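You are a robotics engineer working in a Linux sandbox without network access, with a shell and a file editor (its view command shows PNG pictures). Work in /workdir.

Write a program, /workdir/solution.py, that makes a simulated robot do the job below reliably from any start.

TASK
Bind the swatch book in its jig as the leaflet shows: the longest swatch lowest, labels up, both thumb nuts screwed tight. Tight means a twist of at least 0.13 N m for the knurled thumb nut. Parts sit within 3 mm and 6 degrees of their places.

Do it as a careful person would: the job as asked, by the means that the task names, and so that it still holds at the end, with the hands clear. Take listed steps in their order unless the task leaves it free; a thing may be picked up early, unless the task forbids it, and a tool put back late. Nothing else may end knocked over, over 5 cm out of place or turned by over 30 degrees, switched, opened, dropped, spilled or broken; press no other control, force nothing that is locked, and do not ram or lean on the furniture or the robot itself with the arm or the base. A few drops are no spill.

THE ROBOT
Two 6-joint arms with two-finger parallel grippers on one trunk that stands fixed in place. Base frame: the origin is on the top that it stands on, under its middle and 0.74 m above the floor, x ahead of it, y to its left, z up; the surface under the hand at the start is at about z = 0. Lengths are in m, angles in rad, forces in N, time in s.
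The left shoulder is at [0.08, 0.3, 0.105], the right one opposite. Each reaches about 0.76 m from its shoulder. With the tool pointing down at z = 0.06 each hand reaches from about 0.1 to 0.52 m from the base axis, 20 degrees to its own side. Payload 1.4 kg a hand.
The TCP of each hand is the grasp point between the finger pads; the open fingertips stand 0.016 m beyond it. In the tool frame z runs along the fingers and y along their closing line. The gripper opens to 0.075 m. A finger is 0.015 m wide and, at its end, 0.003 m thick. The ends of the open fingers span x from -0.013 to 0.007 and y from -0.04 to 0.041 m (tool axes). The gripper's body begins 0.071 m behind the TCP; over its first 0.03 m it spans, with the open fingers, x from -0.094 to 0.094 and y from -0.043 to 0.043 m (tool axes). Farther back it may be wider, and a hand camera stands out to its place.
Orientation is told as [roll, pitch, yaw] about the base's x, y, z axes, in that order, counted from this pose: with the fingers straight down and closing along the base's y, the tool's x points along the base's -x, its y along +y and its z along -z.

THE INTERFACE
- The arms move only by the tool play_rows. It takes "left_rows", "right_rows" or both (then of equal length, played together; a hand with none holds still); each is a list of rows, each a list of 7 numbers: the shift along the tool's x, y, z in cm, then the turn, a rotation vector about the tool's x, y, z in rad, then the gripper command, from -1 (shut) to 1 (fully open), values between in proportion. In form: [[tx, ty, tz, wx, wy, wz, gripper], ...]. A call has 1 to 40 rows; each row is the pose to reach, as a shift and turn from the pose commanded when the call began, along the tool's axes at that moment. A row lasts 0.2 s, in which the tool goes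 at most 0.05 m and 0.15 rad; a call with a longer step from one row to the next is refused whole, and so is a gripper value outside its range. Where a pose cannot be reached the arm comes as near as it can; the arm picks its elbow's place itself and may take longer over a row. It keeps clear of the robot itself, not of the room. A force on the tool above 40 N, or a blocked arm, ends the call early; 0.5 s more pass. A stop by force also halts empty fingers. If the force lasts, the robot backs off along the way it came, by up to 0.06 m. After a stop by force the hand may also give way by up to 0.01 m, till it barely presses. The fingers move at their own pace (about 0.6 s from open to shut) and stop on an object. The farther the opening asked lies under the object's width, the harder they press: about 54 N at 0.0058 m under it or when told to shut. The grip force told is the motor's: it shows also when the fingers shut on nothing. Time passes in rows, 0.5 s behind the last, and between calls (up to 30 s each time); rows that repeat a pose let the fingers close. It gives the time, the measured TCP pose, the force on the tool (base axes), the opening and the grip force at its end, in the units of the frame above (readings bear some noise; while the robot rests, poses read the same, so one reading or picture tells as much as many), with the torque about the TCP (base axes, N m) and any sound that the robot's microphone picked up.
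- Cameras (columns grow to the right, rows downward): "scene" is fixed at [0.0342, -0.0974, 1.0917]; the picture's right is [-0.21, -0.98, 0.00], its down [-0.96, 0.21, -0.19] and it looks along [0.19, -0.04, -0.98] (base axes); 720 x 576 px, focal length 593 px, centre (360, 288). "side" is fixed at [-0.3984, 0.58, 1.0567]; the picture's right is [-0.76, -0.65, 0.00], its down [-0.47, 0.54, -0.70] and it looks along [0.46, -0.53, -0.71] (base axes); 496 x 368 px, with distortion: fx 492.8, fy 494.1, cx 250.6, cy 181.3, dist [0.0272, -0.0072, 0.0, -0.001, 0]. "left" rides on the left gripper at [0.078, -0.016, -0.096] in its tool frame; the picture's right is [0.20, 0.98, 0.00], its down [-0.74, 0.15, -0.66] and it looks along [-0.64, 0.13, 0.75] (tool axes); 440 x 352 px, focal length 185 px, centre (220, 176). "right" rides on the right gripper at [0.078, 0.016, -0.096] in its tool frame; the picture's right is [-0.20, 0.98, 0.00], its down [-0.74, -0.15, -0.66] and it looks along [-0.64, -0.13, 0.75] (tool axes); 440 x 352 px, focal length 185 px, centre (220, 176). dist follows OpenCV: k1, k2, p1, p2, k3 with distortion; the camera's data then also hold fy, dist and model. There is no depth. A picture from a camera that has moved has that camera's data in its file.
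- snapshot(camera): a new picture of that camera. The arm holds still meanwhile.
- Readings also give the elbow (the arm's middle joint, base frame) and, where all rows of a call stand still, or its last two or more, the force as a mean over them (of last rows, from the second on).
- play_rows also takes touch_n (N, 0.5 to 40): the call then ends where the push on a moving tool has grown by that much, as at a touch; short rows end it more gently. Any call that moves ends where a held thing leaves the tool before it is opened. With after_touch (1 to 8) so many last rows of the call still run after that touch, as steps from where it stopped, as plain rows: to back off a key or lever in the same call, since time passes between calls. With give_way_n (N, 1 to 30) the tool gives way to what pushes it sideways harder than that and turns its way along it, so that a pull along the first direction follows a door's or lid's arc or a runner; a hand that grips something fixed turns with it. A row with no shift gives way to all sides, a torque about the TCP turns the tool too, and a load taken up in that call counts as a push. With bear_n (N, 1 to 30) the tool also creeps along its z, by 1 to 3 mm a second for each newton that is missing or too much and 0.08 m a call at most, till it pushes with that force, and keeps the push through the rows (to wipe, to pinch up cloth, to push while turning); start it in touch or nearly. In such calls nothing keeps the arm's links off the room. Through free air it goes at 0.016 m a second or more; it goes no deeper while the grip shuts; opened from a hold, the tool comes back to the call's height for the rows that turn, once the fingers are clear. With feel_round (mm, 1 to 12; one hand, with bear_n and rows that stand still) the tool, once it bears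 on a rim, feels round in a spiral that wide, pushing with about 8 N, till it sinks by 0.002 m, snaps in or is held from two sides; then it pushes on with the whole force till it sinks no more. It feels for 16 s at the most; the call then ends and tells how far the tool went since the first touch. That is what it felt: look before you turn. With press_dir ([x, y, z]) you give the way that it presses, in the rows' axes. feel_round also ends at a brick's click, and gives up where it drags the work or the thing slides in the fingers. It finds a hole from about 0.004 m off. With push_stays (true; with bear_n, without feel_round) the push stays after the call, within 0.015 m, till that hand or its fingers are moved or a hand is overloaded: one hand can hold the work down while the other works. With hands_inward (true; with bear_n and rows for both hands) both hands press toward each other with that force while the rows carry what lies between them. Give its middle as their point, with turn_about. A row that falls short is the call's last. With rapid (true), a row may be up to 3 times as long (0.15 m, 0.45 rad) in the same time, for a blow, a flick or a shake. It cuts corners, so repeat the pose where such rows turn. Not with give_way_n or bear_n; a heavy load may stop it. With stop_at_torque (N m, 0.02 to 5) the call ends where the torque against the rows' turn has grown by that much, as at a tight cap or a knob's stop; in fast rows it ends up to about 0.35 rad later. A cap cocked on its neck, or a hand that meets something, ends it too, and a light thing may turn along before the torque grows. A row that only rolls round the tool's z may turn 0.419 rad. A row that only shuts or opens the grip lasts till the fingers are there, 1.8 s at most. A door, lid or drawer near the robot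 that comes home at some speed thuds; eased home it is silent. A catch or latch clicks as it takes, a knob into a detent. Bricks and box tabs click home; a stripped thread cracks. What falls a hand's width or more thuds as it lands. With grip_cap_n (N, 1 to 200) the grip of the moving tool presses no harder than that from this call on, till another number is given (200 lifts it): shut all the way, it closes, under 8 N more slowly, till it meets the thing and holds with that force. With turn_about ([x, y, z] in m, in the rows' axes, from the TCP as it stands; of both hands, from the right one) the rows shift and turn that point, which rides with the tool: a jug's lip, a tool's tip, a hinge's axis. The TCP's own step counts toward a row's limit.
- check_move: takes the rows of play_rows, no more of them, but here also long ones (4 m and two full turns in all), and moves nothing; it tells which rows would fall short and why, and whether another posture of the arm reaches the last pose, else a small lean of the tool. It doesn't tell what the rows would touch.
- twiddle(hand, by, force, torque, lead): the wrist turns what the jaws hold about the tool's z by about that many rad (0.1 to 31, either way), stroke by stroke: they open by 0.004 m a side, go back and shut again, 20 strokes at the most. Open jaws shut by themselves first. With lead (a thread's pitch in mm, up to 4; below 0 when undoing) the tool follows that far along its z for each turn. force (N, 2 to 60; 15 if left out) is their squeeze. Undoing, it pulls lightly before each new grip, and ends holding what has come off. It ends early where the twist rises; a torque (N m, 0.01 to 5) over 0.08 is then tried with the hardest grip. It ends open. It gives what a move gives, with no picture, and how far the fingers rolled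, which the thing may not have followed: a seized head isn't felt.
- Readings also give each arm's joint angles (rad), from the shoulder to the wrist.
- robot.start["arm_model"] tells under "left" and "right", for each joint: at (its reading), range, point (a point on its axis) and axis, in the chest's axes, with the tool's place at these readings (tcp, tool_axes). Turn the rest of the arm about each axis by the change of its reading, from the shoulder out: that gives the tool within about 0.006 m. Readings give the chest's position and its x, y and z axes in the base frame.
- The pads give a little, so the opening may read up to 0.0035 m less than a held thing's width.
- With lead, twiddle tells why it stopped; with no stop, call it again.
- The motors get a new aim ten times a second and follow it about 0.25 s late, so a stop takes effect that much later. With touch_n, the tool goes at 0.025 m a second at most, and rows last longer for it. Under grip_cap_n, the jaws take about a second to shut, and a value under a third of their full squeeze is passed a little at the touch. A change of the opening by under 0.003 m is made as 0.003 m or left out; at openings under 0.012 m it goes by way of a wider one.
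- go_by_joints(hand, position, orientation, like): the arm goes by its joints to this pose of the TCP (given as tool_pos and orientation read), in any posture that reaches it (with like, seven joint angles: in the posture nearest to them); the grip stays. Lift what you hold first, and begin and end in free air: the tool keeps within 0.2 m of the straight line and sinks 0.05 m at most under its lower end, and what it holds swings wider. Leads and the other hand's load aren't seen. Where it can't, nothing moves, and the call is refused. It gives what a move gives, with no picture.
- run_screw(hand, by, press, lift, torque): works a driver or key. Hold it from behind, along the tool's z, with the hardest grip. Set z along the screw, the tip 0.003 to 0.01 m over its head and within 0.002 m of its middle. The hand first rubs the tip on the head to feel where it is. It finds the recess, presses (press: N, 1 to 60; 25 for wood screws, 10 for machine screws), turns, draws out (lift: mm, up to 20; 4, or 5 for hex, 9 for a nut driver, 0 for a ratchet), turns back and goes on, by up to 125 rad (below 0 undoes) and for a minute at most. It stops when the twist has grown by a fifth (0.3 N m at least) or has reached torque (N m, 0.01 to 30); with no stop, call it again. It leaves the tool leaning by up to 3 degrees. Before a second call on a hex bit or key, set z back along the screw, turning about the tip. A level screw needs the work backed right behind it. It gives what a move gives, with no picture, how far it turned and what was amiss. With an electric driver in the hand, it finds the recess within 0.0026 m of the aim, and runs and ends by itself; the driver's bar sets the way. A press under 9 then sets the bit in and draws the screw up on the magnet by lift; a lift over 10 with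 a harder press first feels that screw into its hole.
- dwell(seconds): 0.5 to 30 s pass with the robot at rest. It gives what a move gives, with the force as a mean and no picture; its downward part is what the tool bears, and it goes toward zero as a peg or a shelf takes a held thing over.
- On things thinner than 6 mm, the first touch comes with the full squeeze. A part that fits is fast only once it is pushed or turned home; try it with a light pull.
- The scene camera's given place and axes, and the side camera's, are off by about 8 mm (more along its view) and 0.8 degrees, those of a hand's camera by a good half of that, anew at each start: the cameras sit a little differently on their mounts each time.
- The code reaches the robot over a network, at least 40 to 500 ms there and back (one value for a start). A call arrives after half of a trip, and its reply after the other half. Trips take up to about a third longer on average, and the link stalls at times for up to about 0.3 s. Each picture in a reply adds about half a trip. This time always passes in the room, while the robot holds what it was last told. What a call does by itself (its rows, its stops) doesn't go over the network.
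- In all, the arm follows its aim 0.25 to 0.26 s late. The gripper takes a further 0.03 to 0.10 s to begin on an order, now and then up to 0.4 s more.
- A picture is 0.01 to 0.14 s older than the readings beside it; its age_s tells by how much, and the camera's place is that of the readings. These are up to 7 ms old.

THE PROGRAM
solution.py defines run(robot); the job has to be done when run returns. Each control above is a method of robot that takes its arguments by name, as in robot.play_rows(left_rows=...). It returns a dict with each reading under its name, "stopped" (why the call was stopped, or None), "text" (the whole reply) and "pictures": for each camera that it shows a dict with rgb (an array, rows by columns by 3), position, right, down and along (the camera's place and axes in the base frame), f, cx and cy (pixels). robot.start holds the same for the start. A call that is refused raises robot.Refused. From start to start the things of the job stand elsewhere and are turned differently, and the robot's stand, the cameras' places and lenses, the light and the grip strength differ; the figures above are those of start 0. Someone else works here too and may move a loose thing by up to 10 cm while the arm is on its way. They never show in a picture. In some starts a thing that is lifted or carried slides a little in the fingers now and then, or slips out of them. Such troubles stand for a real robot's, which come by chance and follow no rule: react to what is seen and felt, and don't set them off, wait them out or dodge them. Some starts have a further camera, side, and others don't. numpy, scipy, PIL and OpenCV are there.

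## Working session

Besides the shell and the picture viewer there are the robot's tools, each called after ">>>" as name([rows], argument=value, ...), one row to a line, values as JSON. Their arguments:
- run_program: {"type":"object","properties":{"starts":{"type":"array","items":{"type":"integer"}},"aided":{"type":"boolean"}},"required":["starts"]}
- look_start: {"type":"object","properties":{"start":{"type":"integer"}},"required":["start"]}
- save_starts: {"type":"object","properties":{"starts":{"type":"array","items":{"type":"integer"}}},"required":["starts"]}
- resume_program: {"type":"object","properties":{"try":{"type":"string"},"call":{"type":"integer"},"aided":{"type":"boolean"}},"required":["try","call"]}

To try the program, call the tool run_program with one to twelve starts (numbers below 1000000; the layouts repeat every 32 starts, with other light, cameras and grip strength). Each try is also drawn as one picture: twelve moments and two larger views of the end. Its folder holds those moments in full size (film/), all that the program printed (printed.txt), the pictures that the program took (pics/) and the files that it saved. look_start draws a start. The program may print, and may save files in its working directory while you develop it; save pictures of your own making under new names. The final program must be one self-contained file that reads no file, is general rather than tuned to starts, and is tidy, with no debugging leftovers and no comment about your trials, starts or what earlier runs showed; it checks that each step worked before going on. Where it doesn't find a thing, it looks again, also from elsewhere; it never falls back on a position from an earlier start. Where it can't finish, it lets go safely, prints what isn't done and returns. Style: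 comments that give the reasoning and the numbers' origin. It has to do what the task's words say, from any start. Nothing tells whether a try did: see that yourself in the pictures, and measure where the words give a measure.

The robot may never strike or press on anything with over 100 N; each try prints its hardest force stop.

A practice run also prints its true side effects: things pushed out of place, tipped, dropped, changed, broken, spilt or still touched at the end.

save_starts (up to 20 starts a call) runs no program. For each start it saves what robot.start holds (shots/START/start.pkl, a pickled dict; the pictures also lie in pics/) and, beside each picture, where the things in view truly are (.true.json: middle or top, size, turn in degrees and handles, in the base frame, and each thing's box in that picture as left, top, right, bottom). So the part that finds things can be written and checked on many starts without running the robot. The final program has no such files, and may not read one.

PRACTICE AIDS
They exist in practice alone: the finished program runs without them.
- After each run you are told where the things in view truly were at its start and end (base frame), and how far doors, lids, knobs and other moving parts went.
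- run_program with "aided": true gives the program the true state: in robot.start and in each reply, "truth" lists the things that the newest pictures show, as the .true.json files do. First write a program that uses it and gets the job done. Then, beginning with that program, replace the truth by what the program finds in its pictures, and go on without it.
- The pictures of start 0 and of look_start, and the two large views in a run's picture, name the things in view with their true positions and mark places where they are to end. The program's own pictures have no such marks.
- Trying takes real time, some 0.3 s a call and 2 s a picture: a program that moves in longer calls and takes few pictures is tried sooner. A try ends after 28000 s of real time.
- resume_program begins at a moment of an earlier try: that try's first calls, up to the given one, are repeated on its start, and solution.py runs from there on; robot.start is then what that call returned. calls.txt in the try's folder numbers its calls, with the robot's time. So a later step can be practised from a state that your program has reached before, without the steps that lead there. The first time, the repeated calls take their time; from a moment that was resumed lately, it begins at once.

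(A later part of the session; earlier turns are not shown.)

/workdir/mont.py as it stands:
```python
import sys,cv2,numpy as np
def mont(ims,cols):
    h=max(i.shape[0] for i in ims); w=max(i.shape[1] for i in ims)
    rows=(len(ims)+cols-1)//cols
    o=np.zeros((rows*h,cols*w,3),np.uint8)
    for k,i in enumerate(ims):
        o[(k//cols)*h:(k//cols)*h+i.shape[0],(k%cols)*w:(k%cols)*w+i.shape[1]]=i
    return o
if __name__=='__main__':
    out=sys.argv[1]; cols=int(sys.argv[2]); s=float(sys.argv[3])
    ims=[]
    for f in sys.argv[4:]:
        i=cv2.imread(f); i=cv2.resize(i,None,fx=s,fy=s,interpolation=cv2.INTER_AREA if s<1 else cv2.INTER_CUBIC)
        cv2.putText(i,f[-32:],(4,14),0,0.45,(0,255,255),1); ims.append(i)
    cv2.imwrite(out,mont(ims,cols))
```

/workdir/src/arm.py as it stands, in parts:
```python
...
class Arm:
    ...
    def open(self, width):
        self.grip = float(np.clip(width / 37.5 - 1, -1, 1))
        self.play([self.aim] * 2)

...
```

>>> run_program(starts=[33,36,59,37,42,50], aided=true)

```text
start 33: the program ran to its end; ended at 1155 s after 734 calls; force stops 0; side effects: none; picture: runs/014_start33/film.png
truly, at the start (base frame, m): back board middle [0.347, 0.168, 0.025], turned -5.0 degrees; black swatch card middle [0.266, -0.323, 0.014], turned -93.0 degrees; blue swatch card middle [0.19, 0.181, 0.014], turned -99.0 degrees; green swatch card middle [0.217, 0.349, 0.014], turned -99.0 degrees; red swatch card middle [0.276, -0.154, 0.014], turned -93.0 degrees; orange swatch card middle [0.204, 0.265, 0.014], turned -99.0 degrees; yellow swatch card middle [0.261, -0.408, 0.014], turned -93.0 degrees; pink swatch card middle [0.177, 0.097, 0.014], turned -99.0 degrees; white swatch card middle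 [0.138, -0.096, 0.002], turned 19.0 degrees; header card middle [0.435, -0.173, 0.014], turned -107.0 degrees; binding strip middle [0.413, -0.25, 0.014], turned -107.0 degrees; knurled thumb nut middle [0.412, -0.427, 0.007], turned -2.0 degrees; knurled thumb nut middle [0.453, -0.414, 0.007], turned -97.0 degrees; ribbed rest middle [0.425, -0.207, 0.006], turned -107.0 degrees; ribbed rest middle [0.269, -0.279, 0.006], turned -93.0 degrees; ribbed rest middle [0.197, 0.22, 0.006], turned -99.0 degrees
truly, at the end (base frame, m): back board middle [0.3, -0.05, 0.035], turned -90.0 degrees; black swatch card middle [0.291, -0.05, 0.016], turned -91.0 degrees; blue swatch card middle [0.297, -0.05, 0.02], turned -91.0 degrees; green swatch card middle [0.303, -0.05, 0.024], turned -91.0 degrees; red swatch card middle [0.31, -0.049, 0.028], turned -90.0 degrees; orange swatch card middle [0.315, -0.05, 0.032], turned -90.0 degrees; yellow swatch card middle [0.321, -0.051, 0.035], turned -90.0 degrees; pink swatch card middle [0.328, -0.05, 0.039], turned -90.0 degrees; white swatch card middle [0.333, -0.05, 0.043], turned -90.0 degrees; header card middle [0.341, -0.05, 0.047], turned -90.0 degrees; binding strip middle [0.342, -0.05, 0.05], turned -91.0 degrees; knurled thumb nut middle [0.412, -0.427, 0.007], turned -2.0 degrees; knurled thumb nut middle [0.452, -0.416, 0.007], turned -96.0 degrees; folded blue t-shirt middle [0.603, -0.503, 0.01], turned 3.0 degrees; folded blue t-shirt middle [0.605, -0.51, 0.031], turned 3.0 degrees; ribbed rest middle [0.425, -0.207, 0.006], turned -107.0 degrees
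calls 734 troubles 14 []

start 36: the program ran to its end; ended at 361 s after 206 calls; force stops 0; side effects: none; picture: runs/014_start36/film.png
truly, at the start (base frame, m): back board middle [0.378, 0.235, 0.025], turned -5.0 degrees; black swatch card middle [0.234, -0.305, 0.014], turned -81.0 degrees; blue swatch card middle [0.24, 0.189, 0.014], turned -80.0 degrees; green swatch card middle [0.21, 0.356, 0.014], turned -80.0 degrees; red swatch card middle [0.208, -0.137, 0.014], turned -81.0 degrees; orange swatch card middle [0.225, 0.272, 0.014], turned -80.0 degrees; yellow swatch card middle [0.248, -0.389, 0.014], turned -81.0 degrees; pink swatch card middle [0.256, 0.105, 0.014], turned -80.0 degrees; white swatch card middle [0.421, -0.102, 0.017], turned 63.0 degrees; header card middle [0.393, -0.121, 0.014], turned -92.0 degrees; binding strip middle [0.391, -0.201, 0.014], turned -92.0 degrees; knurled thumb nut middle [0.366, -0.396, 0.007], turned 13.0 degrees; knurled thumb nut middle [0.371, -0.262, 0.007], turned 93.0 degrees; ribbed rest middle [0.392, -0.156, 0.006], turned -92.0 degrees; ribbed rest middle [0.233, 0.228, 0.006], turned -80.0 degrees; ribbed rest middle [0.227, -0.26, 0.006], turned -81.0 degrees
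truly, at the end (base frame, m): back board middle [0.301, 0.0, 0.035], turned -90.0 degrees; black swatch card middle [0.28, 0.004, 0.047], turned -90.0 degrees; blue swatch card middle [0.24, 0.189, 0.014], turned -80.0 degrees; green swatch card middle [0.21, 0.356, 0.014], turned -80.0 degrees; red swatch card middle [0.208, -0.137, 0.014], turned -81.0 degrees; orange swatch card middle [0.225, 0.272, 0.014], turned -80.0 degrees; yellow swatch card middle [0.248, -0.389, 0.014], turned -81.0 degrees; pink swatch card middle [0.256, 0.105, 0.014], turned -80.0 degrees; white swatch card middle [0.421, -0.102, 0.017], turned 63.0 degrees; header card middle [0.393, -0.121, 0.014], turned -92.0 degrees; binding strip middle [0.391, -0.201, 0.014], turned -92.0 degrees; knurled thumb nut middle [0.366, -0.396, 0.007], turned 13.0 degrees; knurled thumb nut middle [0.371, -0.262, 0.007], turned 93.0 degrees
calls 206 troubles 8 []

start 59: the program ran to its end; ended at 962 s after 588 calls; force stops 0; side effects: none; picture: runs/014_start59/film.png
truly, at the start (base frame, m): back board middle [0.398, 0.42, 0.025], turned -3.0 degrees; black swatch card middle [0.177, -0.102, 0.014], turned -81.0 degrees; blue swatch card middle [0.265, 0.388, 0.014], turned -89.0 degrees; green swatch card middle [0.261, 0.558, 0.014], turned -89.0 degrees; red swatch card middle [0.15, 0.066, 0.014], turned -81.0 degrees; orange swatch card middle [0.263, 0.473, 0.014], turned -89.0 degrees; yellow swatch card middle [0.191, -0.185, 0.014], turned -81.0 degrees; pink swatch card middle [0.267, 0.303, 0.014], turned -89.0 degrees; white swatch card middle [0.325, -0.09, 0.009], turned -169.0 degrees; header card middle [0.323, 0.054, 0.014], turned -92.0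 degrees; binding strip middle [0.321, -0.026, 0.014], turned -92.0 degrees; knurled thumb nut middle [0.391, -0.225, 0.007], turned 162.0 degrees; knurled thumb nut middle [0.5, -0.083, 0.007], turned -156.0 degrees; binding leaflet middle [0.573, 0.23, 0.133], turned -84.0 degrees; ribbed rest middle [0.264, 0.428, 0.006], turned -89.0 degrees; folded blue t-shirt middle [0.605, -0.26, 0.031], turned 3.0 degrees
truly, at the end (base frame, m): back board middle [0.3, 0.201, 0.035], turned -90.0 degrees; black swatch card middle [0.291, 0.2, 0.016], turned -90.0 degrees; blue swatch card middle [0.297, 0.2, 0.02], turned -90.0 degrees; green swatch card middle [0.304, 0.2, 0.024], turned -90.0 degrees; red swatch card middle [0.309, 0.2, 0.028], turned -90.0 degrees; orange swatch card middle [0.315, 0.2, 0.032], turned -90.0 degrees; yellow swatch card middle [0.321, 0.2, 0.035], turned -90.0 degrees; pink swatch card middle [0.327, 0.201, 0.039], turned -90.0 degrees; white swatch card middle [0.333, 0.201, 0.043], turned -90.0 degrees; header card middle [0.343, 0.201, 0.047], turned -90.0 degrees; binding strip middle [0.342, 0.201, 0.05], turned -90.0 degrees; knurled thumb nut middle [0.372, -0.168, 0.007], turned 167.0 degrees; knurled thumb nut middle [0.5, -0.083, 0.007], turned -156.0 degrees; ribbed rest middle [0.264, 0.428, 0.006], turned -89.0 degrees; ribbed rest middle [0.171, -0.058, 0.006], turned -81.0 degrees; binding leaflet middle [0.573, 0.23, 0.133], turned -84.0 degrees
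calls 588 troubles 8 []

start 37: the program ran to its end; ended at 556 s after 214 calls; force stops 0; side effects: none; picture: runs/014_start37/film.png
truly, at the start (base frame, m): back board middle [0.36, 0.163, 0.025], turned 12.0 degrees; black swatch card middle [0.286, -0.329, 0.014], turned -85.0 degrees; blue swatch card middle [0.187, 0.229, 0.014], turned -93.0 degrees; green swatch card middle [0.197, 0.398, 0.014], turned -93.0 degrees; red swatch card middle [0.272, -0.159, 0.014], turned -85.0 degrees; orange swatch card middle [0.192, 0.313, 0.014], turned -93.0 degrees; yellow swatch card middle [0.293, -0.413, 0.014], turned -85.0 degrees; pink swatch card middle [0.182, 0.144, 0.014], turned -93.0 degrees; white swatch card middle [0.541, -0.27, 0.002], turned 92.0 degrees; header card middle [0.4, -0.13, 0.014], turned -90.0 degrees; binding strip middle [0.4, -0.21, 0.014], turned -90.0 degrees; knurled thumb nut middle [0.469, -0.057, 0.007], turned -63.0 degrees; knurled thumb nut middle [0.084, -0.135, 0.007], turned 99.0 degrees; ribbed rest middle [0.282, -0.284, 0.006], turned -85.0 degrees; ribbed rest middle [0.4, -0.165, 0.006], turned -90.0 degrees; ribbed rest middle [0.189, 0.268, 0.006], turned -93.0 degrees
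truly, at the end (base frame, m): back board middle [0.301, 0.001, 0.035], turned -90.0 degrees; black swatch card middle [0.286, -0.329, 0.014], turned -85.0 degrees; blue swatch card middle [0.187, 0.229, 0.014], turned -93.0 degrees; green swatch card middle [0.197, 0.398, 0.014], turned -93.0 degrees; red swatch card middle [0.272, -0.159, 0.014], turned -85.0 degrees; orange swatch card middle [0.192, 0.313, 0.014], turned -93.0 degrees; yellow swatch card middle [0.293, -0.413, 0.014], turned -85.0 degrees; pink swatch card middle [0.182, 0.144, 0.014], turned -93.0 degrees; white swatch card middle [0.541, -0.27, 0.002], turned 92.0 degrees; header card middle [0.4, -0.13, 0.014], turned -90.0 degrees; binding strip middle [0.4, -0.21, 0.014], turned -90.0 degrees; knurled thumb nut middle [0.469, -0.057, 0.007], turned -63.0 degrees; knurled thumb nut middle [0.084, -0.135, 0.007], turned 99.0 degrees; ribbed rest middle [0.282, -0.284, 0.006], turned -85.0 degrees; ribbed rest middle [0.189, 0.268, 0.006], turned -93.0 degrees; ribbed rest middle [0.4, -0.165, 0.006], turned -90.0 degrees
calls 214 troubles 8 []

start 42: the program ran to its end; ended at 401 s after 182 calls; force stops 0; side effects: none; picture: runs/014_start42/film.png
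truly, at the start (base frame, m): back board middle [0.408, 0.46, 0.025], turned 11.0 degrees; black swatch card middle [0.243, -0.223, 0.014], turned -84.0 degrees; blue swatch card middle [0.224, 0.302, 0.014], turned -74.0 degrees; green swatch card middle [0.177, 0.466, 0.014], turned -74.0 degrees; red swatch card middle [0.226, -0.054, 0.014], turned -84.0 degrees; orange swatch card middle [0.2, 0.384, 0.014], turned -74.0 degrees; yellow swatch card middle [0.251, -0.308, 0.014], turned -84.0 degrees; pink swatch card middle [0.247, 0.22, 0.014], turned -74.0 degrees; white swatch card middle [0.299, 0.077, 0.012], turned -174.0 degrees; header card middle [0.41, -0.035, 0.014], turned -86.0 degrees; binding strip middle [0.416, -0.115, 0.014], turned -86.0 degrees; knurled thumb nut middle [0.433, -0.222, 0.007], turned 30.0 degrees; knurled thumb nut middle [0.463, -0.317, 0.007], turned -86.0 degrees; binding leaflet middle [0.576, 0.176, 0.133], turned -91.0 degrees; ribbed rest middle [0.213, 0.341, 0.006], turned -74.0 degrees; ribbed rest middle [0.238, -0.178, 0.006], turned -84.0 degrees
truly, at the end (base frame, m): back board middle [0.3, 0.099, 0.035], turned -90.0 degrees; black swatch card middle [0.243, -0.223, 0.014], turned -84.0 degrees; blue swatch card middle [0.224, 0.302, 0.014], turned -74.0 degrees; green swatch card middle [0.177, 0.466, 0.014], turned -74.0 degrees; red swatch card middle [0.226, -0.054, 0.014], turned -84.0 degrees; orange swatch card middle [0.2, 0.384, 0.014], turned -74.0 degrees; yellow swatch card middle [0.251, -0.308, 0.014], turned -84.0 degrees; pink swatch card middle [0.247, 0.22, 0.014], turned -74.0 degrees; white swatch card middle [0.383, 0.247, 0.002], turned 180.0 degrees; header card middle [0.41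, -0.035, 0.014], turned -86.0 degrees; binding strip middle [0.416, -0.115, 0.014], turned -86.0 degrees; knurled thumb nut middle [0.433, -0.222, 0.007], turned 30.0 degrees; knurled thumb nut middle [0.463, -0.317, 0.007], turned -86.0 degrees; ribbed rest middle [0.213, 0.341, 0.006], turned -74.0 degrees; ribbed rest middle [0.238, -0.178, 0.006], turned -84.0 degrees; ribbed rest middle [0.412, -0.07, 0.006], turned -86.0 degrees
calls 182 troubles 7 []

start 50: the program ran to its end; ended at 755 s after 525 calls; force stops 0; side effects: book nut is still touched; picture: runs/014_start50/film.png
truly, at the start (base frame, m): back board middle [0.397, 0.096, 0.025], turned -18.0 degrees; black swatch card middle [0.236, -0.515, 0.014], turned -96.0 degrees; blue swatch card middle [0.166, -0.014, 0.014], turned -79.0 degrees; green swatch card middle [0.133, 0.153, 0.014], turned -79.0 degrees; red swatch card middle [0.253, -0.346, 0.014], turned -96.0 degrees; orange swatch card middle [0.149, 0.069, 0.014], turned -79.0 degrees; yellow swatch card middle [0.227, -0.6, 0.014], turned -96.0 degrees; pink swatch card middle [0.183, -0.097, 0.014], turned -79.0 degrees; white swatch card middle [0.297, -0.169, 0.012], turned -46.0 degrees; header card middle [0.396, -0.348, 0.014], turned -78.0 degrees; binding strip middle [0.413, -0.426, 0.014], turned -78.0 degrees; knurled thumb nut middle [0.255, -0.264, 0.007], turned -13.0 degrees; knurled thumb nut middle [0.427, -0.538, 0.007], turned -22.0 degrees; ribbed rest middle [0.404, -0.382, 0.006], turned -78.0 degrees; binding leaflet middle [0.605, -0.208, 0.133], turned -92.0 degrees; folded grey t-shirt middle [0.613, 0.26, 0.031], turned -3.0 degrees
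truly, at the end (base frame, m): back board middle [0.3, -0.199, 0.035], turned -90.0 degrees; black swatch card middle [0.29, -0.199, 0.016], turned -90.0 degrees; blue swatch card middle [0.297, -0.199, 0.02], turned -90.0 degrees; green swatch card middle [0.304, -0.199, 0.024], turned -90.0 degrees; red swatch card middle [0.308, -0.199, 0.028], turned -90.0 degrees; orange swatch card middle [0.315, -0.2, 0.032], turned -90.0 degrees; yellow swatch card middle [0.321, -0.199, 0.035], turned -90.0 degrees; pink swatch card middle [0.327, -0.199, 0.039], turned -90.0 degrees; white swatch card middle [0.333, -0.199, 0.043], turned -90.0 degrees; header card middle [0.341, -0.2, 0.047], turned -90.0 degrees; binding strip middle [0.341, -0.2, 0.05], turned -90.0 degrees; knurled thumb nut middle [0.263, -0.262, 0.007], turned 4.0 degrees; knurled thumb nut middle [0.427, -0.538, 0.007], turned -22.0 degrees; ribbed rest middle [0.404, -0.382, 0.006], turned -78.0 degrees; ribbed rest middle [0.24, -0.47, 0.006], turned -96.0 degrees; ribbed rest middle [0.158, 0.025, 0.006], turned -79.0 degrees
calls 525 troubles 2 ['    ~~~~~~~~~~~~~~~~~~~~~~~~~~~~~~~~~~~~~~~~~~~~~^^^^^^^^^^^^\n  File "solution.py", line 1522, in screw\n    raise SystemError(\'nut\')\nSystemError: nut\n']
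```

```bash
cd /workdir; for s in 33 36 59 37 42 50; do echo == $s; grep '^0' runs/014_start$s/notes.txt | cut -c3-150; done
```

```text
== 33
11 PICK back board left cost 0.10 G -40.0 -0.00 flip False spot 
41 MISS back board 0 0 0.91
54 MISS back board 1.40 0 -2.7
69 PUT back board short 1.02 off [99 99 99 9900 9900 9900]
69 PICK black swatch right cost 0.10 G 0.00 -0.00 flip False spot 
105 PUT black swatch short 3.1 off [99 99 99 9900 9900 9900]
105 PICK blue swatch left cost 0.50 G -2.1 -10.0 flip False spot 
142 MISS blue swatch 0 0 1.63
150 MISS blue swatch 1.40 0 1.75
159 MISS blue swatch -1.40 0 0.98
170 MISS blue swatch 0.70 1.20 1.60
182 MISS blue swatch -0.70 -1.20 0.92
197 PUT blue swatch short -0.25 off [-1.77 1.74 -0.03 0.01 0.92 -0.20]
197 PICK green swatch left cost 0.36 G -2.1 -10.0 flip False spot 
228 PUT green swatch short -1.28 off [-0.81 -1.07 0.96 0.10 0.57 -0.86]
228 PICK red swatch right cost 0.10 G 0.00 -0.00 flip False spot 
269 PUT red swatch short 0.45 off [-0.67 0.79 -0.33 -0.32 1.42 -0.00]
269 PICK orange swatch left cost 0.47 G -2.1 -10.0 flip False spot 
286 TROUBLE the left arm was stopped: out of reach
286 PICK orange swatch left cost 0.86 G -2.1 -10.0 flip False spot 
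293 TROUBLE the left arm was stopped: out of reach
293 PICK orange swatch left cost 1.36 G -2.1 -10.0 flip False spot 
300 TROUBLE the left arm was stopped: out of reach
300 PICK orange swatch left cost 1.86 G -2.1 -10.0 flip False spot 
307 TROUBLE the left arm was stopped: out of reach
307 PICK orange swatch left cost 2.4 G -2.1 -10.0 flip False spot 
314 TROUBLE the left arm was stopped: out of reach
314 PICK orange swatch left cost 2.9 G -2.1 -10.0 flip False spot 
321 TROUBLE the left arm was stopped: out of reach
327 PICK orange swatch left cost 3.0 G 0.00 -0.00 flip False spot [340.0 80.0 -0.79]
349 PICK orange swatch right cost 0.10 G 0.00 -0.00 flip False spot 
386 PUT orange swatch short -1.00 off [-1.06 -0.96 1.08 -1.04 2.5 -0.50]
386 PICK yellow swatch right cost 0.00 G 0.00 -0.00 flip False spot 
418 PUT yellow swatch short -0.10 off [-0.49 -1.09 0.05 -0.22 1.05 0.25]
418 PICK pink swatch right cost 0.02 G 0.00 -0.00 flip False spot 
448 PUT pink swatch short -0.30 off [0.46 -0.39 -1.17 -0.36 1.12 0.39]
448 PICK white swatch right cost 0.02 G 0.00 -0.00 flip False spot 
470 MISS white swatch 0 0 1.81
487 PUT white swatch short -1.71 off [0.11 -1.12 -0.82 -0.74 1.43 -0.22]
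487 PICK header card right cost 0.02 G 0.00 -0.00 flip False spot 
511 PUT header card short -3.6 off [-0.99 -0.94 -0.75 0.08 1.47 0.17]
511 PICK binding strip right cost 0.02 G 0.00 -0.00 flip False spot 
532 MISS binding strip 0 0 1.67
547 MISS binding strip 1.40 0 0.56
565 PUT binding strip short 1.39 off [-0.12 0.45 -1.35 -0.37 -0.63 0.35]
565 PICK first thumb nut right cost 0.05 G 0.00 -0.00 flip False spot 
589 TROUBLE the first thumb nut is not to be seen in the fingers
596 PICK first thumb nut right cost 0.16 G 0.00 -0.00 flip False spot 
612 TROUBLE the first thumb nut is not to be seen in the fingers
619 PICK first thumb nut right cost 0.16 G 0.00 -0.00 flip False spot 
636 TROUBLE the first thumb nut is not to be seen in the fingers
643 PICK first thumb nut right cost 0.16 G 0.00 -0.00 flip False spot 
657 TROUBLE the first thumb nut is not to be seen in the fingers
664 PICK first thumb nut right cost 0.16 G 0.00 -0.00 flip False spot 
673 TROUBLE the first thumb nut is not where it was
679 PICK first thumb nut right cost 0.16 G 0.00 -0.00 flip True spot 
695 TROUBLE the first thumb nut is not to be seen in the fingers
702 PICK first thumb nut right cost 0.16 G 0.00 -0.00 flip True spot 
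714 TROUBLE the first thumb nut is not to be seen in the fingers
721 PICK first thumb nut right cost 0.15 G 0.00 -0.00 flip False spot 
733 TROUBLE the first thumb nut is not to be seen in the fingers
== 36
11 PICK back board left cost 0.10 G -40.0 -0.00 flip False spot 
41 MISS back board 0 0 0.08
54 PUT back board short 0.71 off [99 99 99 9900 9900 9900]
54 PICK black swatch right cost 0.31 G 0.00 -0.00 flip False spot 
93 MISS black swatch 0 0 1.32
112 MISS black swatch 1.40 0 1.24
124 MISS black swatch -1.40 0 1.29
133 MISS black swatch 0.70 1.20 1.41
143 MISS black swatch -0.70 -1.20 1.37
155 MISS black swatch -0.70 1.20 1.55
170 MISS black swatch 0.70 -1.20 1.49
183 MISS black swatch 2.7 0 1.23
192 MISS black swatch -2.7 0 1.23
193 TROUBLE the black swatch does not go in
200 TROUBLE the black swatch is out of reach
201 TROUBLE the black swatch is out of reach
202 TROUBLE the black swatch is out of reach
203 TROUBLE the black swatch is out of reach
204 TROUBLE the black swatch is out of reach
205 TROUBLE the black swatch is out of reach
206 TROUBLE the black swatch is out of reach
== 59
11 PICK back board left cost 0.10 G -40.0 -0.00 flip False spot 
50 PUT back board short 0.30 off [99 99 99 9900 9900 9900]
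50 PICK black swatch left cost 0.00 G 0.00 -0.00 flip False spot 
96 PUT black swatch short -0.71 off [-3.6 -0.67 7.0 1.21 7.0 1.39]
96 PICK blue swatch left cost 0.00 G 0.00 -0.00 flip False spot 
125 MISS blue swatch 0 0 1.32
139 PUT blue swatch short 0.61 off [-1.63 -0.90 3.6 0.71 5.2 0.98]
139 PICK green swatch left cost 0.00 G 0.00 -0.00 flip False spot 
165 PUT green swatch short 0.12 off [-0.12 -0.28 0.19 -0.68 0.26 -0.26]
165 PICK red swatch left cost 0.00 G 0.00 -0.00 flip False spot 
190 PUT red swatch short -0.16 off [-0.44 -0.39 -0.27 -1.14 0.12 -0.70]
190 PICK orange swatch left cost 0.00 G 0.00 -0.00 flip False spot 
218 PUT orange swatch short 0.37 off [-0.09 -0.57 0.05 -0.80 -0.40 -1.43]
218 PICK yellow swatch left cost 0.57 G 0.00 -0.00 flip False spot 
247 PUT yellow swatch short -1.64 off [-1.52 -2.2 0.05 -0.20 0.23 -1.64]
247 PICK pink swatch left cost 0.00 G 0.00 -0.00 flip False spot 
270 MISS pink swatch 0 0 2.4
276 MISS pink swatch 1.40 0 2.1
290 MISS pink swatch -1.40 0 2.3
301 MISS pink swatch 0.70 1.20 1.33
312 MISS pink swatch -0.70 -1.20 2.3
325 MISS pink swatch -0.70 1.20 1.82
342 PUT pink swatch short -1.03 off [-0.69 -0.22 -0.78 0.61 1.30 -0.47]
342 PICK white swatch left cost 0.24 G -2.1 -10.0 flip False spot 
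385 PUT white swatch short -0.78 off [-0.57 0.83 -0.07 -0.50 -0.09 -0.03]
385 PICK header card left cost 0.00 G 0.00 -0.00 flip False spot 
431 PUT header card short -1.74 off [0.92 0.71 -0.67 -0.14 0.79 0.08]
431 PICK binding strip left cost 0.00 G 0.00 -0.00 flip False spot 
458 PUT binding strip short -1.05 off [0.10 0.54 -1.08 2.0 -1.53 -0.59]
462 PICK first thumb nut right cost 3.1 G 0.00 -0.00 flip False spot [400.0 40.0 -1.05]
469 TROUBLE the first thumb nut is not where it was
476 PICK first thumb nut right cost 3.1 G 0.00 -0.00 flip False spot [400.0 40.0 1.83]
492 TROUBLE the first thumb nut is not to be seen in the fingers
500 PICK first thumb nut right cost 3.1 G 0.00 -0.00 flip False spot [400.0 40.0 -2.1]
509 TROUBLE the first thumb nut is not where it was
516 PICK first thumb nut right cost 3.1 G 0.00 -0.00 flip False spot [400.0 60.0 -2.6]
525 TROUBLE the first thumb nut is not where it was
531 PICK first thumb nut left cost 0.12 G 0.00 -0.00 flip False spot 
541 TROUBLE the first thumb nut is not where it was
546 PICK first thumb nut right cost 3.1 G 0.00 -0.00 flip True spot [400.0 60.0 3.1]
555 TROUBLE the first thumb nut is not where it was
571 TROUBLE the first thumb nut is nowhere to be seen
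588 TROUBLE the first thumb nut is nowhere to be seen
== 37
11 PICK back board right cost 1.07 G -44.1 -20.0 flip False spot 
23 TROUBLE the right arm cannot take up the pose
23 PICK back board left cost 1.53 G -17.9 10.0 flip False spot 
60 MISS back board 0 0 1.03
70 TROUBLE the back board is not to be seen in the fingers
77 PICK back board left cost 0.10 G -40.0 -0.00 flip False spot 
109 MISS back board 0 0 0.22
121 TROUBLE the back board is not to be seen in the fingers
128 PICK back board right cost 0.10 G -40.0 -0.00 flip False spot 
140 TROUBLE the back board is not where it was
146 PICK back board left cost 0.34 G -42.1 -10.0 flip False spot 
164 TROUBLE the back board is not where it was
180 TROUBLE the back board is nowhere to be seen
197 TROUBLE the back board is nowhere to be seen
214 TROUBLE the back board is nowhere to be seen
== 42
12 PICK white swatch left cost 0.10 G 0.00 -0.00 flip False spot [400.0 240.0 -1.57]
41 PICK back board left cost 0.00 G -40.0 -0.00 flip False spot 
74 TROUBLE the back board is not to be seen in the fingers
81 PICK back board left cost 0.34 G -42.1 -10.0 flip False spot 
93 TROUBLE the back board is not where it was
99 PICK back board left cost 0.34 G -37.9 10.0 flip False spot 
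111 TROUBLE the back board is not where it was
116 PICK back board left cost 3.1 G -40.0 -0.00 flip True spot [400.0 400.0 -1.31]
131 TROUBLE the back board is not to be seen in the fingers
139 PICK back board left cost 3.2 G -37.9 10.0 flip True spot [400.0 420.0 -1.31]
148 TROUBLE the back board is not where it was
154 PICK back board right cost 0.34 G -42.1 -10.0 flip False spot 
166 TROUBLE the back board is not where it was
182 TROUBLE the back board is nowhere to be seen
== 50
12 PICK white swatch right cost 0.10 G 0.00 -0.00 flip False spot [420.0 -80.0 0.00]
39 PICK back board right cost 0.97 G -44.1 -20.0 flip False spot 
72 TROUBLE the back board is not to be seen in the fingers
79 PICK back board right cost 0.10 G -40.0 -0.00 flip False spot 
131 MISS back board 0 0 -1.47
142 MISS back board 1.40 0 0.61
158 PUT back board short -0.36 off [99 99 99 9900 9900 9900]
158 PICK black swatch right cost 0.00 G 0.00 -0.00 flip False spot 
193 PUT black swatch short 0.19 off [-3.2 -1.57 2.2 -0.01 3.4 -0.96]
193 PICK blue swatch right cost 0.00 G 0.00 -0.00 flip False spot 
220 PUT blue swatch short -0.71 off [-1.68 -0.17 1.42 -0.50 1.78 -0.23]
220 PICK green swatch right cost 0.24 G -2.1 -10.0 flip False spot 
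258 PUT green swatch short -0.55 off [0.71 0.40 0.19 -0.18 0.30 -0.26]
258 PICK red swatch right cost 0.00 G 0.00 -0.00 flip False spot 
295 PUT red swatch short -1.29 off [-2.00 1.18 2.2 -0.39 1.76 -0.28]
295 PICK orange swatch right cost 0.00 G 0.00 -0.00 flip False spot 
323 PUT orange swatch short -0.07 off [-1.02 -0.38 -0.02 0.29 -0.14 -0.24]
323 PICK yellow swatch right cost 0.00 G 0.00 -0.00 flip False spot 
351 PUT yellow swatch short 0.68 off [-0.03 -0.03 -0.23 0.25 -0.58 0.01]
351 PICK pink swatch right cost 0.00 G 0.00 -0.00 flip False spot 
377 PUT pink swatch short -1.34 off [0.25 -0.03 -0.88 -0.50 0.02 -0.05]
377 PICK white swatch right cost 0.24 G -2.1 -10.0 flip False spot 
411 PUT white swatch short 0.96 off [0.49 0.69 -0.68 0.08 -0.48 0.70]
411 PICK header card right cost 0.00 G 0.00 -0.00 flip False spot 
443 PUT header card short -0.91 off [-0.62 -0.34 -0.47 -0.21 0.81 0.18]
443 PICK binding strip right cost 0.00 G 0.00 -0.00 flip False spot 
476 MISS binding strip 0 0 1.54
487 PUT binding strip short 1.63 off [0.46 -0.30 -2.2 0.40 2.6 -0.13]
487 PICK first thumb nut right cost 0.02 G 0.00 -0.00 flip False spot 
505 TROUBLE the first thumb nut is not to be seen in the fingers
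512 PICK first thumb nut right cost 0.12 G 0.00 -0.00 flip False spot 
525 CRASH Traceback (most recent call last):
```

```bash
cd /workdir && grep -v '^2' runs/014_start36/notes.txt | sed -n 17,100p | cut -c3-150;  python vw.py 014_start36 14 17 41 54 62 65 93 z1.4 n4 2>&1 | tail -1;  grep snap runs/014_start36/calls.txt | head -32 | cut -d' ' -f1 | tr '\n' ' '
```

```text
11 PICK back board left cost 0.10 G -40.0 -0.00 flip False spot 
16   find jig score 0.76 0.76 agree 0.27 0.94 off [7.6 -24.2 4.1 -4.3 -2.9 4.5]
16   jig True 3.1
18   find jig score 0.73 0.72 agree 0.82 0.82 off [1.80 -0.47 0.03 -1.25 0.41 -0.21]
18   jig True 4.3
23   find back board score 0.82 0.76 agree 0.87 0.89 off [7.4 -0.46 -2.5 1.13 -0.05 0.21]
25   find back board score 0.80 0.70 agree 0.89 0.91 off [2.1 1.72 -0.89 0.18 -0.05 0.13]
27   find back board score 0.73 0.67 agree 0.88 0.87 off [0.34 -0.15 -0.64 0.30 0.05 0.04]
27   trim [0.42 0.48 0.42 0.48] h 8.9
29   down, short 1.40
30   shut 59.2 20.9
31   find back board score 0.71 0.61 agree 0.89 0.86 off [0.07 -0.04 -0.63 0.28 -0.04 -0.10]
31   held [-39.6 -0.05 15.7] [-0.65 -0.32 0.12] 0.53
36   find back board score 0.71 0.61 agree 0.79 0.75 off [0.18 0.03 -0.05 0.24 0.11 0.02]
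36   held [-39.6 -0.04 15.7] [-0.75 -0.26 0.12] 0.35
36   find jig score 0.74 0.72 agree 0.76 0.76 off [0.45 0.27 0.45 0.05 0.13 0.29]
36   jig True 3.9
36   trim [-1.10 1.03 -1.10 0.96] h 6.8
37   trim [-0.42 0.31 -0.42 0.23] h 7.0
38   trim [0.03 -0.17 0.03 -0.25] h 7.0
40   enter 0 0 depth 0.20 at [0.52 -0.71 -0.36 -0.44 -0.32 -0.04] F [-6.4 6.1 3.8]
41   find back board score 0.70 0.58 agree 0.81 0.81 off [0.15 0.03 0.05 -0.15 -0.20 0.02]
41   held [-39.6 -0.03 15.7] [-0.72 -0.41 0.10] 0.73
41 MISS back board 0 0 0.08
44   find back board score 0.71 0.59 agree 0.89 0.89 off [0.54 0.06 -0.34 -0.10 0.23 0.03]
44   held [-39.8 -0.02 15.8] [-0.70 -0.33 0.10] 0.60
44   find jig score 0.72 0.72 agree 0.73 0.73 off [0.08 -0.06 1.11 -0.05 -0.13 0.02]
44   jig True 3.7
44   trim [-0.78 -0.62 -0.78 -0.71] h 1.24
45   trim [-0.79 -0.57 -0.79 -0.63] h 10.1
46   trim [-0.12 -0.01 -0.12 -0.07] h 10.1
48   enter 1.40 0 depth 4.8 at [0.82 0.56 -5.7 1.38 0.72 -0.02] F [-1.20 1.80 1.80]
49   find back board score 0.69 0.65 agree 0.74 0.40 off [-0.87 -0.10 1.19 -0.84 -1.54 -0.17]
49   slid 23.3
49   held [-39.0 -0.10 14.6] [-0.00 -1.89 0.25] 2.3
50   lower 1.32 [1.30 -0.87 0.71 0.17 -1.31 -0.47]
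54   find back board score 0.77 0.76 agree 0.42 0.49 off [2.7 -0.93 -0.01 0.34 0.34 -0.58]
54 PUT back board short 0.71 off [99 99 99 9900 9900 9900]
54   find jig score 0.74 0.73 agree 0.81 0.81 off [1.09 -0.39 0.28 -0.15 0.05 0.00]
54   jig True 3.6
54   posts 0.42 3.6 [-0.05 0.13 0.00 0.00 0.00 -0.08]
54 PICK black swatch right cost 0.31 G 0.00 -0.00 flip False spot 
64   find jig score 0.78 0.77 agree 0.39 0.89 off [9.0 -12.8 2.6 -0.04 2.0 -0.84]
64   jig True 3.8
64   posts 0.32 3.8 [-2.8 1.56 0.00 0.00 -0.00 -0.18]
66   find jig score 0.73 0.72 agree 0.88 0.88 off [1.05 0.42 1.61 0.49 0.62 -0.11]
66   jig True 4.7
66   posts 0.28 4.7 [-3.4 1.20 0.00 0.00 -0.00 -0.23]
71   find black swatch score 0.77 0.77 agree 0.12 0.87 off [9.0 -6.7 -2.5 0.67 2.1 -1.03]
73   find black swatch score 0.75 0.73 agree 0.83 0.83 off [1.63 -0.75 -1.85 0.61 0.77 -0.03]
75   find black swatch score 0.73 0.72 agree 0.78 0.78 off [1.70 -0.21 -0.15 0.37 0.53 -0.07]
75   trim [-3.2 -0.50 -3.2 -0.29] h 11.9
76   trim [0.62 -0.73 0.61 -0.51] h 11.7
77   find black swatch score 0.72 0.70 agree 0.81 0.78 off [0.34 -0.80 -0.10 0.08 0.37 -0.09]
77   trim [0.38 -0.18 0.38 0.07] h 11.7
78   down, short -0.58
79   shut 53.2 24.5
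80   find black swatch score 0.72 0.71 agree 0.81 0.81 off [-0.13 -0.01 0.23 0.08 0.64 -0.03]
80   held [-0.18 -0.01 13.5] [-0.23 1.41 0.03] 0.17
85   find black swatch score 0.73 0.70 agree 0.97 0.97 off [0.19 -0.08 -0.22 0.23 0.23 -0.07]
85   held [-0.26 -0.04 13.6] [-0.32 1.54 0.07] 0.39
85   find jig score 0.66 0.65 agree 1.00 1.00 off [-0.00 0.25 1.66 0.14 0.45 0.01]
85   jig True 5.8
85   trim [1.95 -0.08 1.95 -0.15] h 1.10
86   trim [-0.03 2.6 -0.03 2.7] h -0.09
87   trim [-1.55 1.07 -1.55 1.19] h 3.6
88   trim [0.06 -0.16 0.06 -0.28] h 3.3
89   find black swatch score 0.72 0.70 agree 0.91 0.91 off [0.05 0.00 -0.04 0.04 0.05 0.03]
89   held [-0.31 -0.04 13.5] [-0.34 1.47 0.05] 0.03
89   find jig score 0.65 0.63 agree 1.00 1.00 off [0.08 0.59 0.19 0.06 0.66 -0.07]
89   jig True 3.6
89   trim [-0.20 -0.47 -0.20 -0.62] h 3.1
90   trim [0.14 -0.27 0.13 -0.32] h 3.0
92   enter 0 0 depth 1.19 at [-0.12 -0.54 -1.37 -1.30 -0.77 -0.12] F [-7.1 -7.5 2.6]
93   find black swatch score 0.72 0.69 agree 0.91 0.91 off [0.24 -0.06 -0.32 0.01 0.46 -0.01]
93   held [-0.35 -0.05 13.6] [-0.37 1.71 0.04] 0.83
93 MISS black swatch 0 0 1.32
96   find black swatch score 0.74 0.72 agree 0.91 0.91 off [0.22 -0.05 -0.14 -0.08 0.31 -0.05]
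96   held [-0.40 -0.06 13.6] [-0.35 1.85 0.05] 0.48
96   find jig score 0.65 0.59 agree 0.98 0.98 off [-0.04 -0.41 -0.21 -0.00 0.87 -0.29]
96   jig True 4.3
96   trim [-0.28 2.7 -0.28 2.9] h 8.8
97   trim [-2.2 0.52 -2.2 0.68] h 5.6
98   trim [-1.26 -0.35 -1.26 -0.45] h 4.9
KeyError: 14
6 10 11 16 18 23 25 27 31 36 41 44 49 54 64 66 71 73 75 77 80 85 89 93 96 105 112 115 121 124 127 129 
```

```bash
cd /workdir && python vw.py 014_start36 16 18 36 54 64 66 z3 "c(120,340,60,290)" n3
```

```text
(no output)
```

View /workdir/v/a.png

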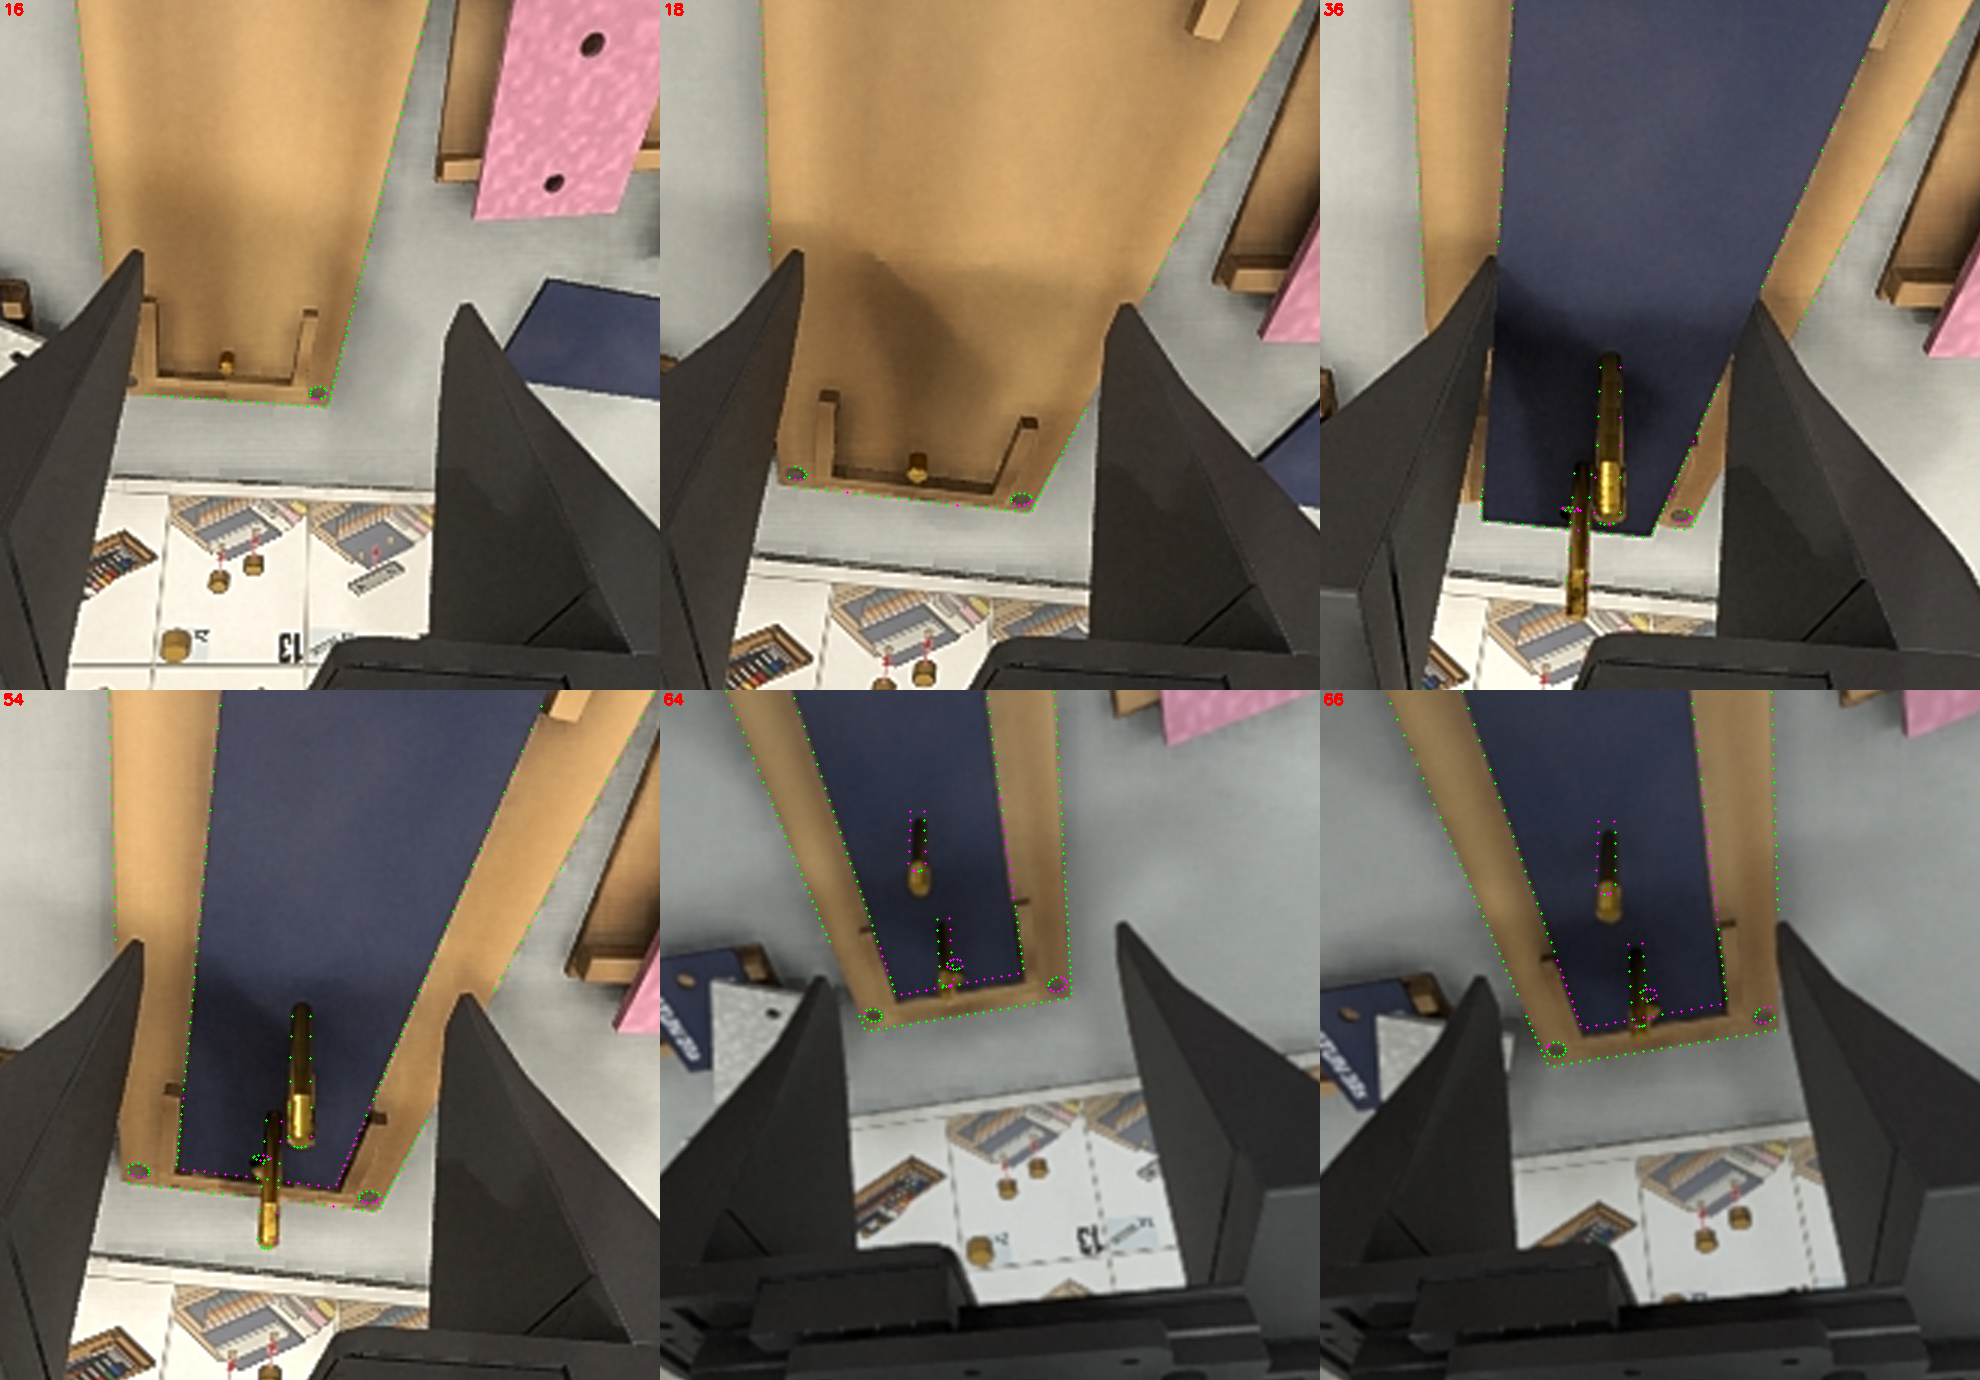

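```bash
cd /workdir && python - <<'E'
import pickle
L=pickle.load(open('runs/014_start33/log.pkl','rb'))
for i in (284,285):
    n,kw,r=L['calls'][i]; print(n,len(kw.get('left_rows',[])),r['left_tool_pos'],r['left_orientation'],r['left_joint angles'],r['text'][r['text'].index('chest axes'):], r['text'][:200] if not r['text'].startswith('t:') else '')
E
grep -v '^2' runs/014_start33/notes.txt | awk '$2>=565 && $2<=612' | cut -c3-150; grep -v '^2' runs/014_start59/notes.txt | awk '$2>=458 && $2<=510' | cut -c3-150
```

```text
play_rows 8 [0.236, 0.2631, 0.0677] [0.035, -0.278, -0.204] [0.239, -0.445, 0.0, 2.386, 0.925, 1.614, 0.033] chest axes: [[1.0, 0.0, 0.0], [0.0, 1.0, 0.0], [0.0, 0.0, 1.0]] 
go_by_joints 0 [0.238, 0.2624, 0.0685] [0.033, -0.288, -0.202] [0.239, -0.447, 0.0, 2.384, 0.916, 1.614, 0.035] chest axes: [[1.0, 0.0, 0.0], [0.0, 1.0, 0.0], [0.0, 0.0, 1.0]] 
565   find binding strip score 0.85 0.85 agree 0.55 0.59 off [-0.12 0.45 -1.35 -0.37 -0.63 0.35]
565 PUT binding strip short 1.39 off [-0.12 0.45 -1.35 -0.37 -0.63 0.35]
565   find jig score 0.68 0.68 agree 1.00 1.00 off [0.40 -0.22 -0.00 0.11 0.09 -0.01]
565   jig True 1.39
565   posts 0.47 1.39 [0.56 -0.42 -0.16 0.06 -0.27 -0.90]
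565 PICK first thumb nut right cost 0.05 G 0.00 -0.00 flip False spot 
568   find jig score 0.75 0.74 agree 0.90 0.90 off [0.45 -1.27 0.16 0.18 0.33 -0.11]
568   jig True 17.5
568   posts 0.67 1.75 [0.71 -0.49 -0.17 0.05 -0.28 -0.87]
570   find jig score 0.75 0.75 agree 0.91 0.91 off [-0.18 0.12 0.51 -0.04 -0.02 -0.10]
570   jig True 3.0
570   posts 0.62 2.7 [0.87 -0.44 -0.17 0.05 -0.28 -0.88]
573   find first thumb nut score 0.84 0.82 agree 0.95 0.95 off [0.61 -0.60 -0.07 -0.00 -0.01 0.27]
575   find first thumb nut score 0.82 0.80 agree 1.00 1.00 off [0.92 -0.55 -0.28 -0.00 0.04 10.8]
577   find first thumb nut score 0.69 0.61 agree 1.00 1.00 off [-0.08 0.33 -0.43 -0.01 0.06 10.2]
577   trim [-0.80 -3.1] h 21.9
578   trim [0.96 -0.11] h 22.2
579   find first thumb nut score 0.70 0.63 agree 1.00 1.00 off [-0.38 -0.90 -0.81 0.03 0.04 0.74]
579   trim [1.27 0.21] h 22.2
580   trim [1.28 0.19] h 22.3
581   trim [-0.99 0.69] h 22.5
582   find first thumb nut score 0.70 0.62 agree 1.00 0.25 off [1.46 0.13 -0.78 0.04 0.00 -1.47]
582   trim [-1.76 0.34] h 22.4
583   trim [0.98 -1.29] h 22.1
584   trim [-0.21 -0.55] h 22.3
585   find first thumb nut score 0.65 0.56 agree 1.00 0.28 off [0.47 0.14 -0.61 0.04 -0.02 0.13]
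587   down, short -1.60
588   shut 18.9 25.1
589   find first thumb nut score 0.55 0.28 agree 1.00 0.50 off [0.21 -0.39 -1.21 0.30 0.33 0.00]
589   find first thumb nut score 0.57 0.27 agree 1.00 0.31 off [0.01 -0.83 -1.86 0.79 7.1 -0.03]
589   held [-0.42 0.00 18.1] [0.95 -0.77 -104.7] 6.5
589 TROUBLE the first thumb nut is not to be seen in the fingers
596 scene first thumb nut 0.79 [442.2 -416.5 8.0] 0.00
596 PICK first thumb nut right cost 0.16 G 0.00 -0.00 flip False spot 
601   find first thumb nut score 0.83 0.79 agree 1.00 1.00 off [2.8 -1.39 -7.8 0.00 -0.01 -0.13]
603   find first thumb nut score 0.80 0.78 agree 1.00 1.00 off [1.25 -0.37 -1.42 -0.02 0.01 0.30]
605   find first thumb nut score 0.74 0.68 agree 1.00 1.00 off [0.91 -0.17 -0.62 0.02 0.00 0.24]
605   trim [-2.5 -0.81] h 19.3
606   trim [-1.04 0.16] h 18.8
607   find first thumb nut score 0.72 0.65 agree 1.00 0.24 off [0.11 -0.65 -0.35 0.02 -0.01 0.23]
607   trim [-1.20 0.58] h 19.1
608   trim [0.53 0.10] h 18.9
609   find first thumb nut score 0.80 0.78 agree 1.00 1.00 off [0.02 -0.34 -0.39 0.04 -0.01 5.5]
609   trim [0.42 0.27] h 19.2
610   down, short -1.92
611   shut 19.0 25.4
612   find first thumb nut score 0.56 0.30 agree 0.92 0.20 off [0.25 -0.08 -0.21 0.07 0.19 0.00]
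612   find first thumb nut score 0.71 0.30 agree 0.92 0.20 off [0.34 -0.09 -0.40 0.28 0.75 0.00]
612   held [-0.26 -0.00 16.7] [0.72 0.77 -0.00] 3.5
612 TROUBLE the first thumb nut is not to be seen in the fingers
458   find binding strip score 0.86 0.84 agree 0.57 0.60 off [0.10 0.54 -1.08 2.0 -1.53 -0.59]
458 PUT binding strip short -1.05 off [0.10 0.54 -1.08 2.0 -1.53 -0.59]
458   find jig score 0.75 0.75 agree 1.00 1.00 off [0.07 -0.41 0.26 -0.10 -0.01 0.10]
458   jig True 2.6
458   posts 0.57 2.4 [0.72 0.61 -0.50 -0.06 0.15 0.24]
462 PICK first thumb nut right cost 3.1 G 0.00 -0.00 flip False spot [400.0 40.0 -1.05]
467   find first thumb nut score 0.83 0.79 agree 0.06 1.00 off [19.0 -0.35 -1.37 1.30 -3.9 8.0]
469   find first thumb nut score 0.20 0.08 agree 0.20 0.17 off [1.45 0.60 -2.4 0.33 0.26 -18.4]
469 TROUBLE the first thumb nut is not where it was
475 scene first thumb nut 0.78 [351.6 -159.9 8.0] -0.00
476 PICK first thumb nut right cost 3.1 G 0.00 -0.00 flip False spot [400.0 40.0 1.83]
481   find first thumb nut score 0.82 0.80 agree 1.00 0.95 off [2.7 -1.61 -9.2 0.54 0.04 -1.61]
483   find first thumb nut score 0.83 0.82 agree 1.00 1.00 off [1.91 -1.21 -1.34 0.62 0.49 0.38]
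485   find first thumb nut score 0.78 0.76 agree 0.94 1.00 off [1.04 0.54 -1.41 0.65 0.73 -0.05]
485   trim [1.75 -0.52] h 24.2
486   trim [1.45 0.04] h 24.2
487   trim [0.17 0.08] h 24.2
488   find first thumb nut score 0.76 0.72 agree 1.00 1.00 off [1.27 -0.08 -0.79 0.27 0.54 1.23]
488   trim [-0.64 0.22] h 24.2
490   down, short -1.51
491   shut 18.7 24.4
492   find first thumb nut score 0.59 0.26 agree 1.00 0.53 off [0.25 -0.11 -1.30 -0.19 1.91 -0.00]
492   find first thumb nut score 0.70 0.25 agree 1.00 0.34 off [0.06 -0.17 -1.34 -0.24 7.0 0.01]
492   held [-1.87 -0.00 16.9] [-0.86 -0.21 52.4] 6.3
492 TROUBLE the first thumb nut is not to be seen in the fingers
499 scene first thumb nut 0.78 [351.7 -159.0 8.0] -0.00
500 PICK first thumb nut right cost 3.1 G 0.00 -0.00 flip False spot [400.0 40.0 -2.1]
505   find first thumb nut score 0.83 0.81 agree 1.00 1.00 off [1.45 -1.35 -4.0 -0.10 -0.47 -0.35]
507   find first thumb nut score 0.81 0.79 agree 1.00 1.00 off [0.29 0.73 0.06 -0.00 0.17 0.46]
509   find first thumb nut score 0.54 0.45 agree 1.00 1.00 off [-0.39 0.14 -0.11 -0.08 -0.38 4.0]
509 TROUBLE the first thumb nut is not where it was
```

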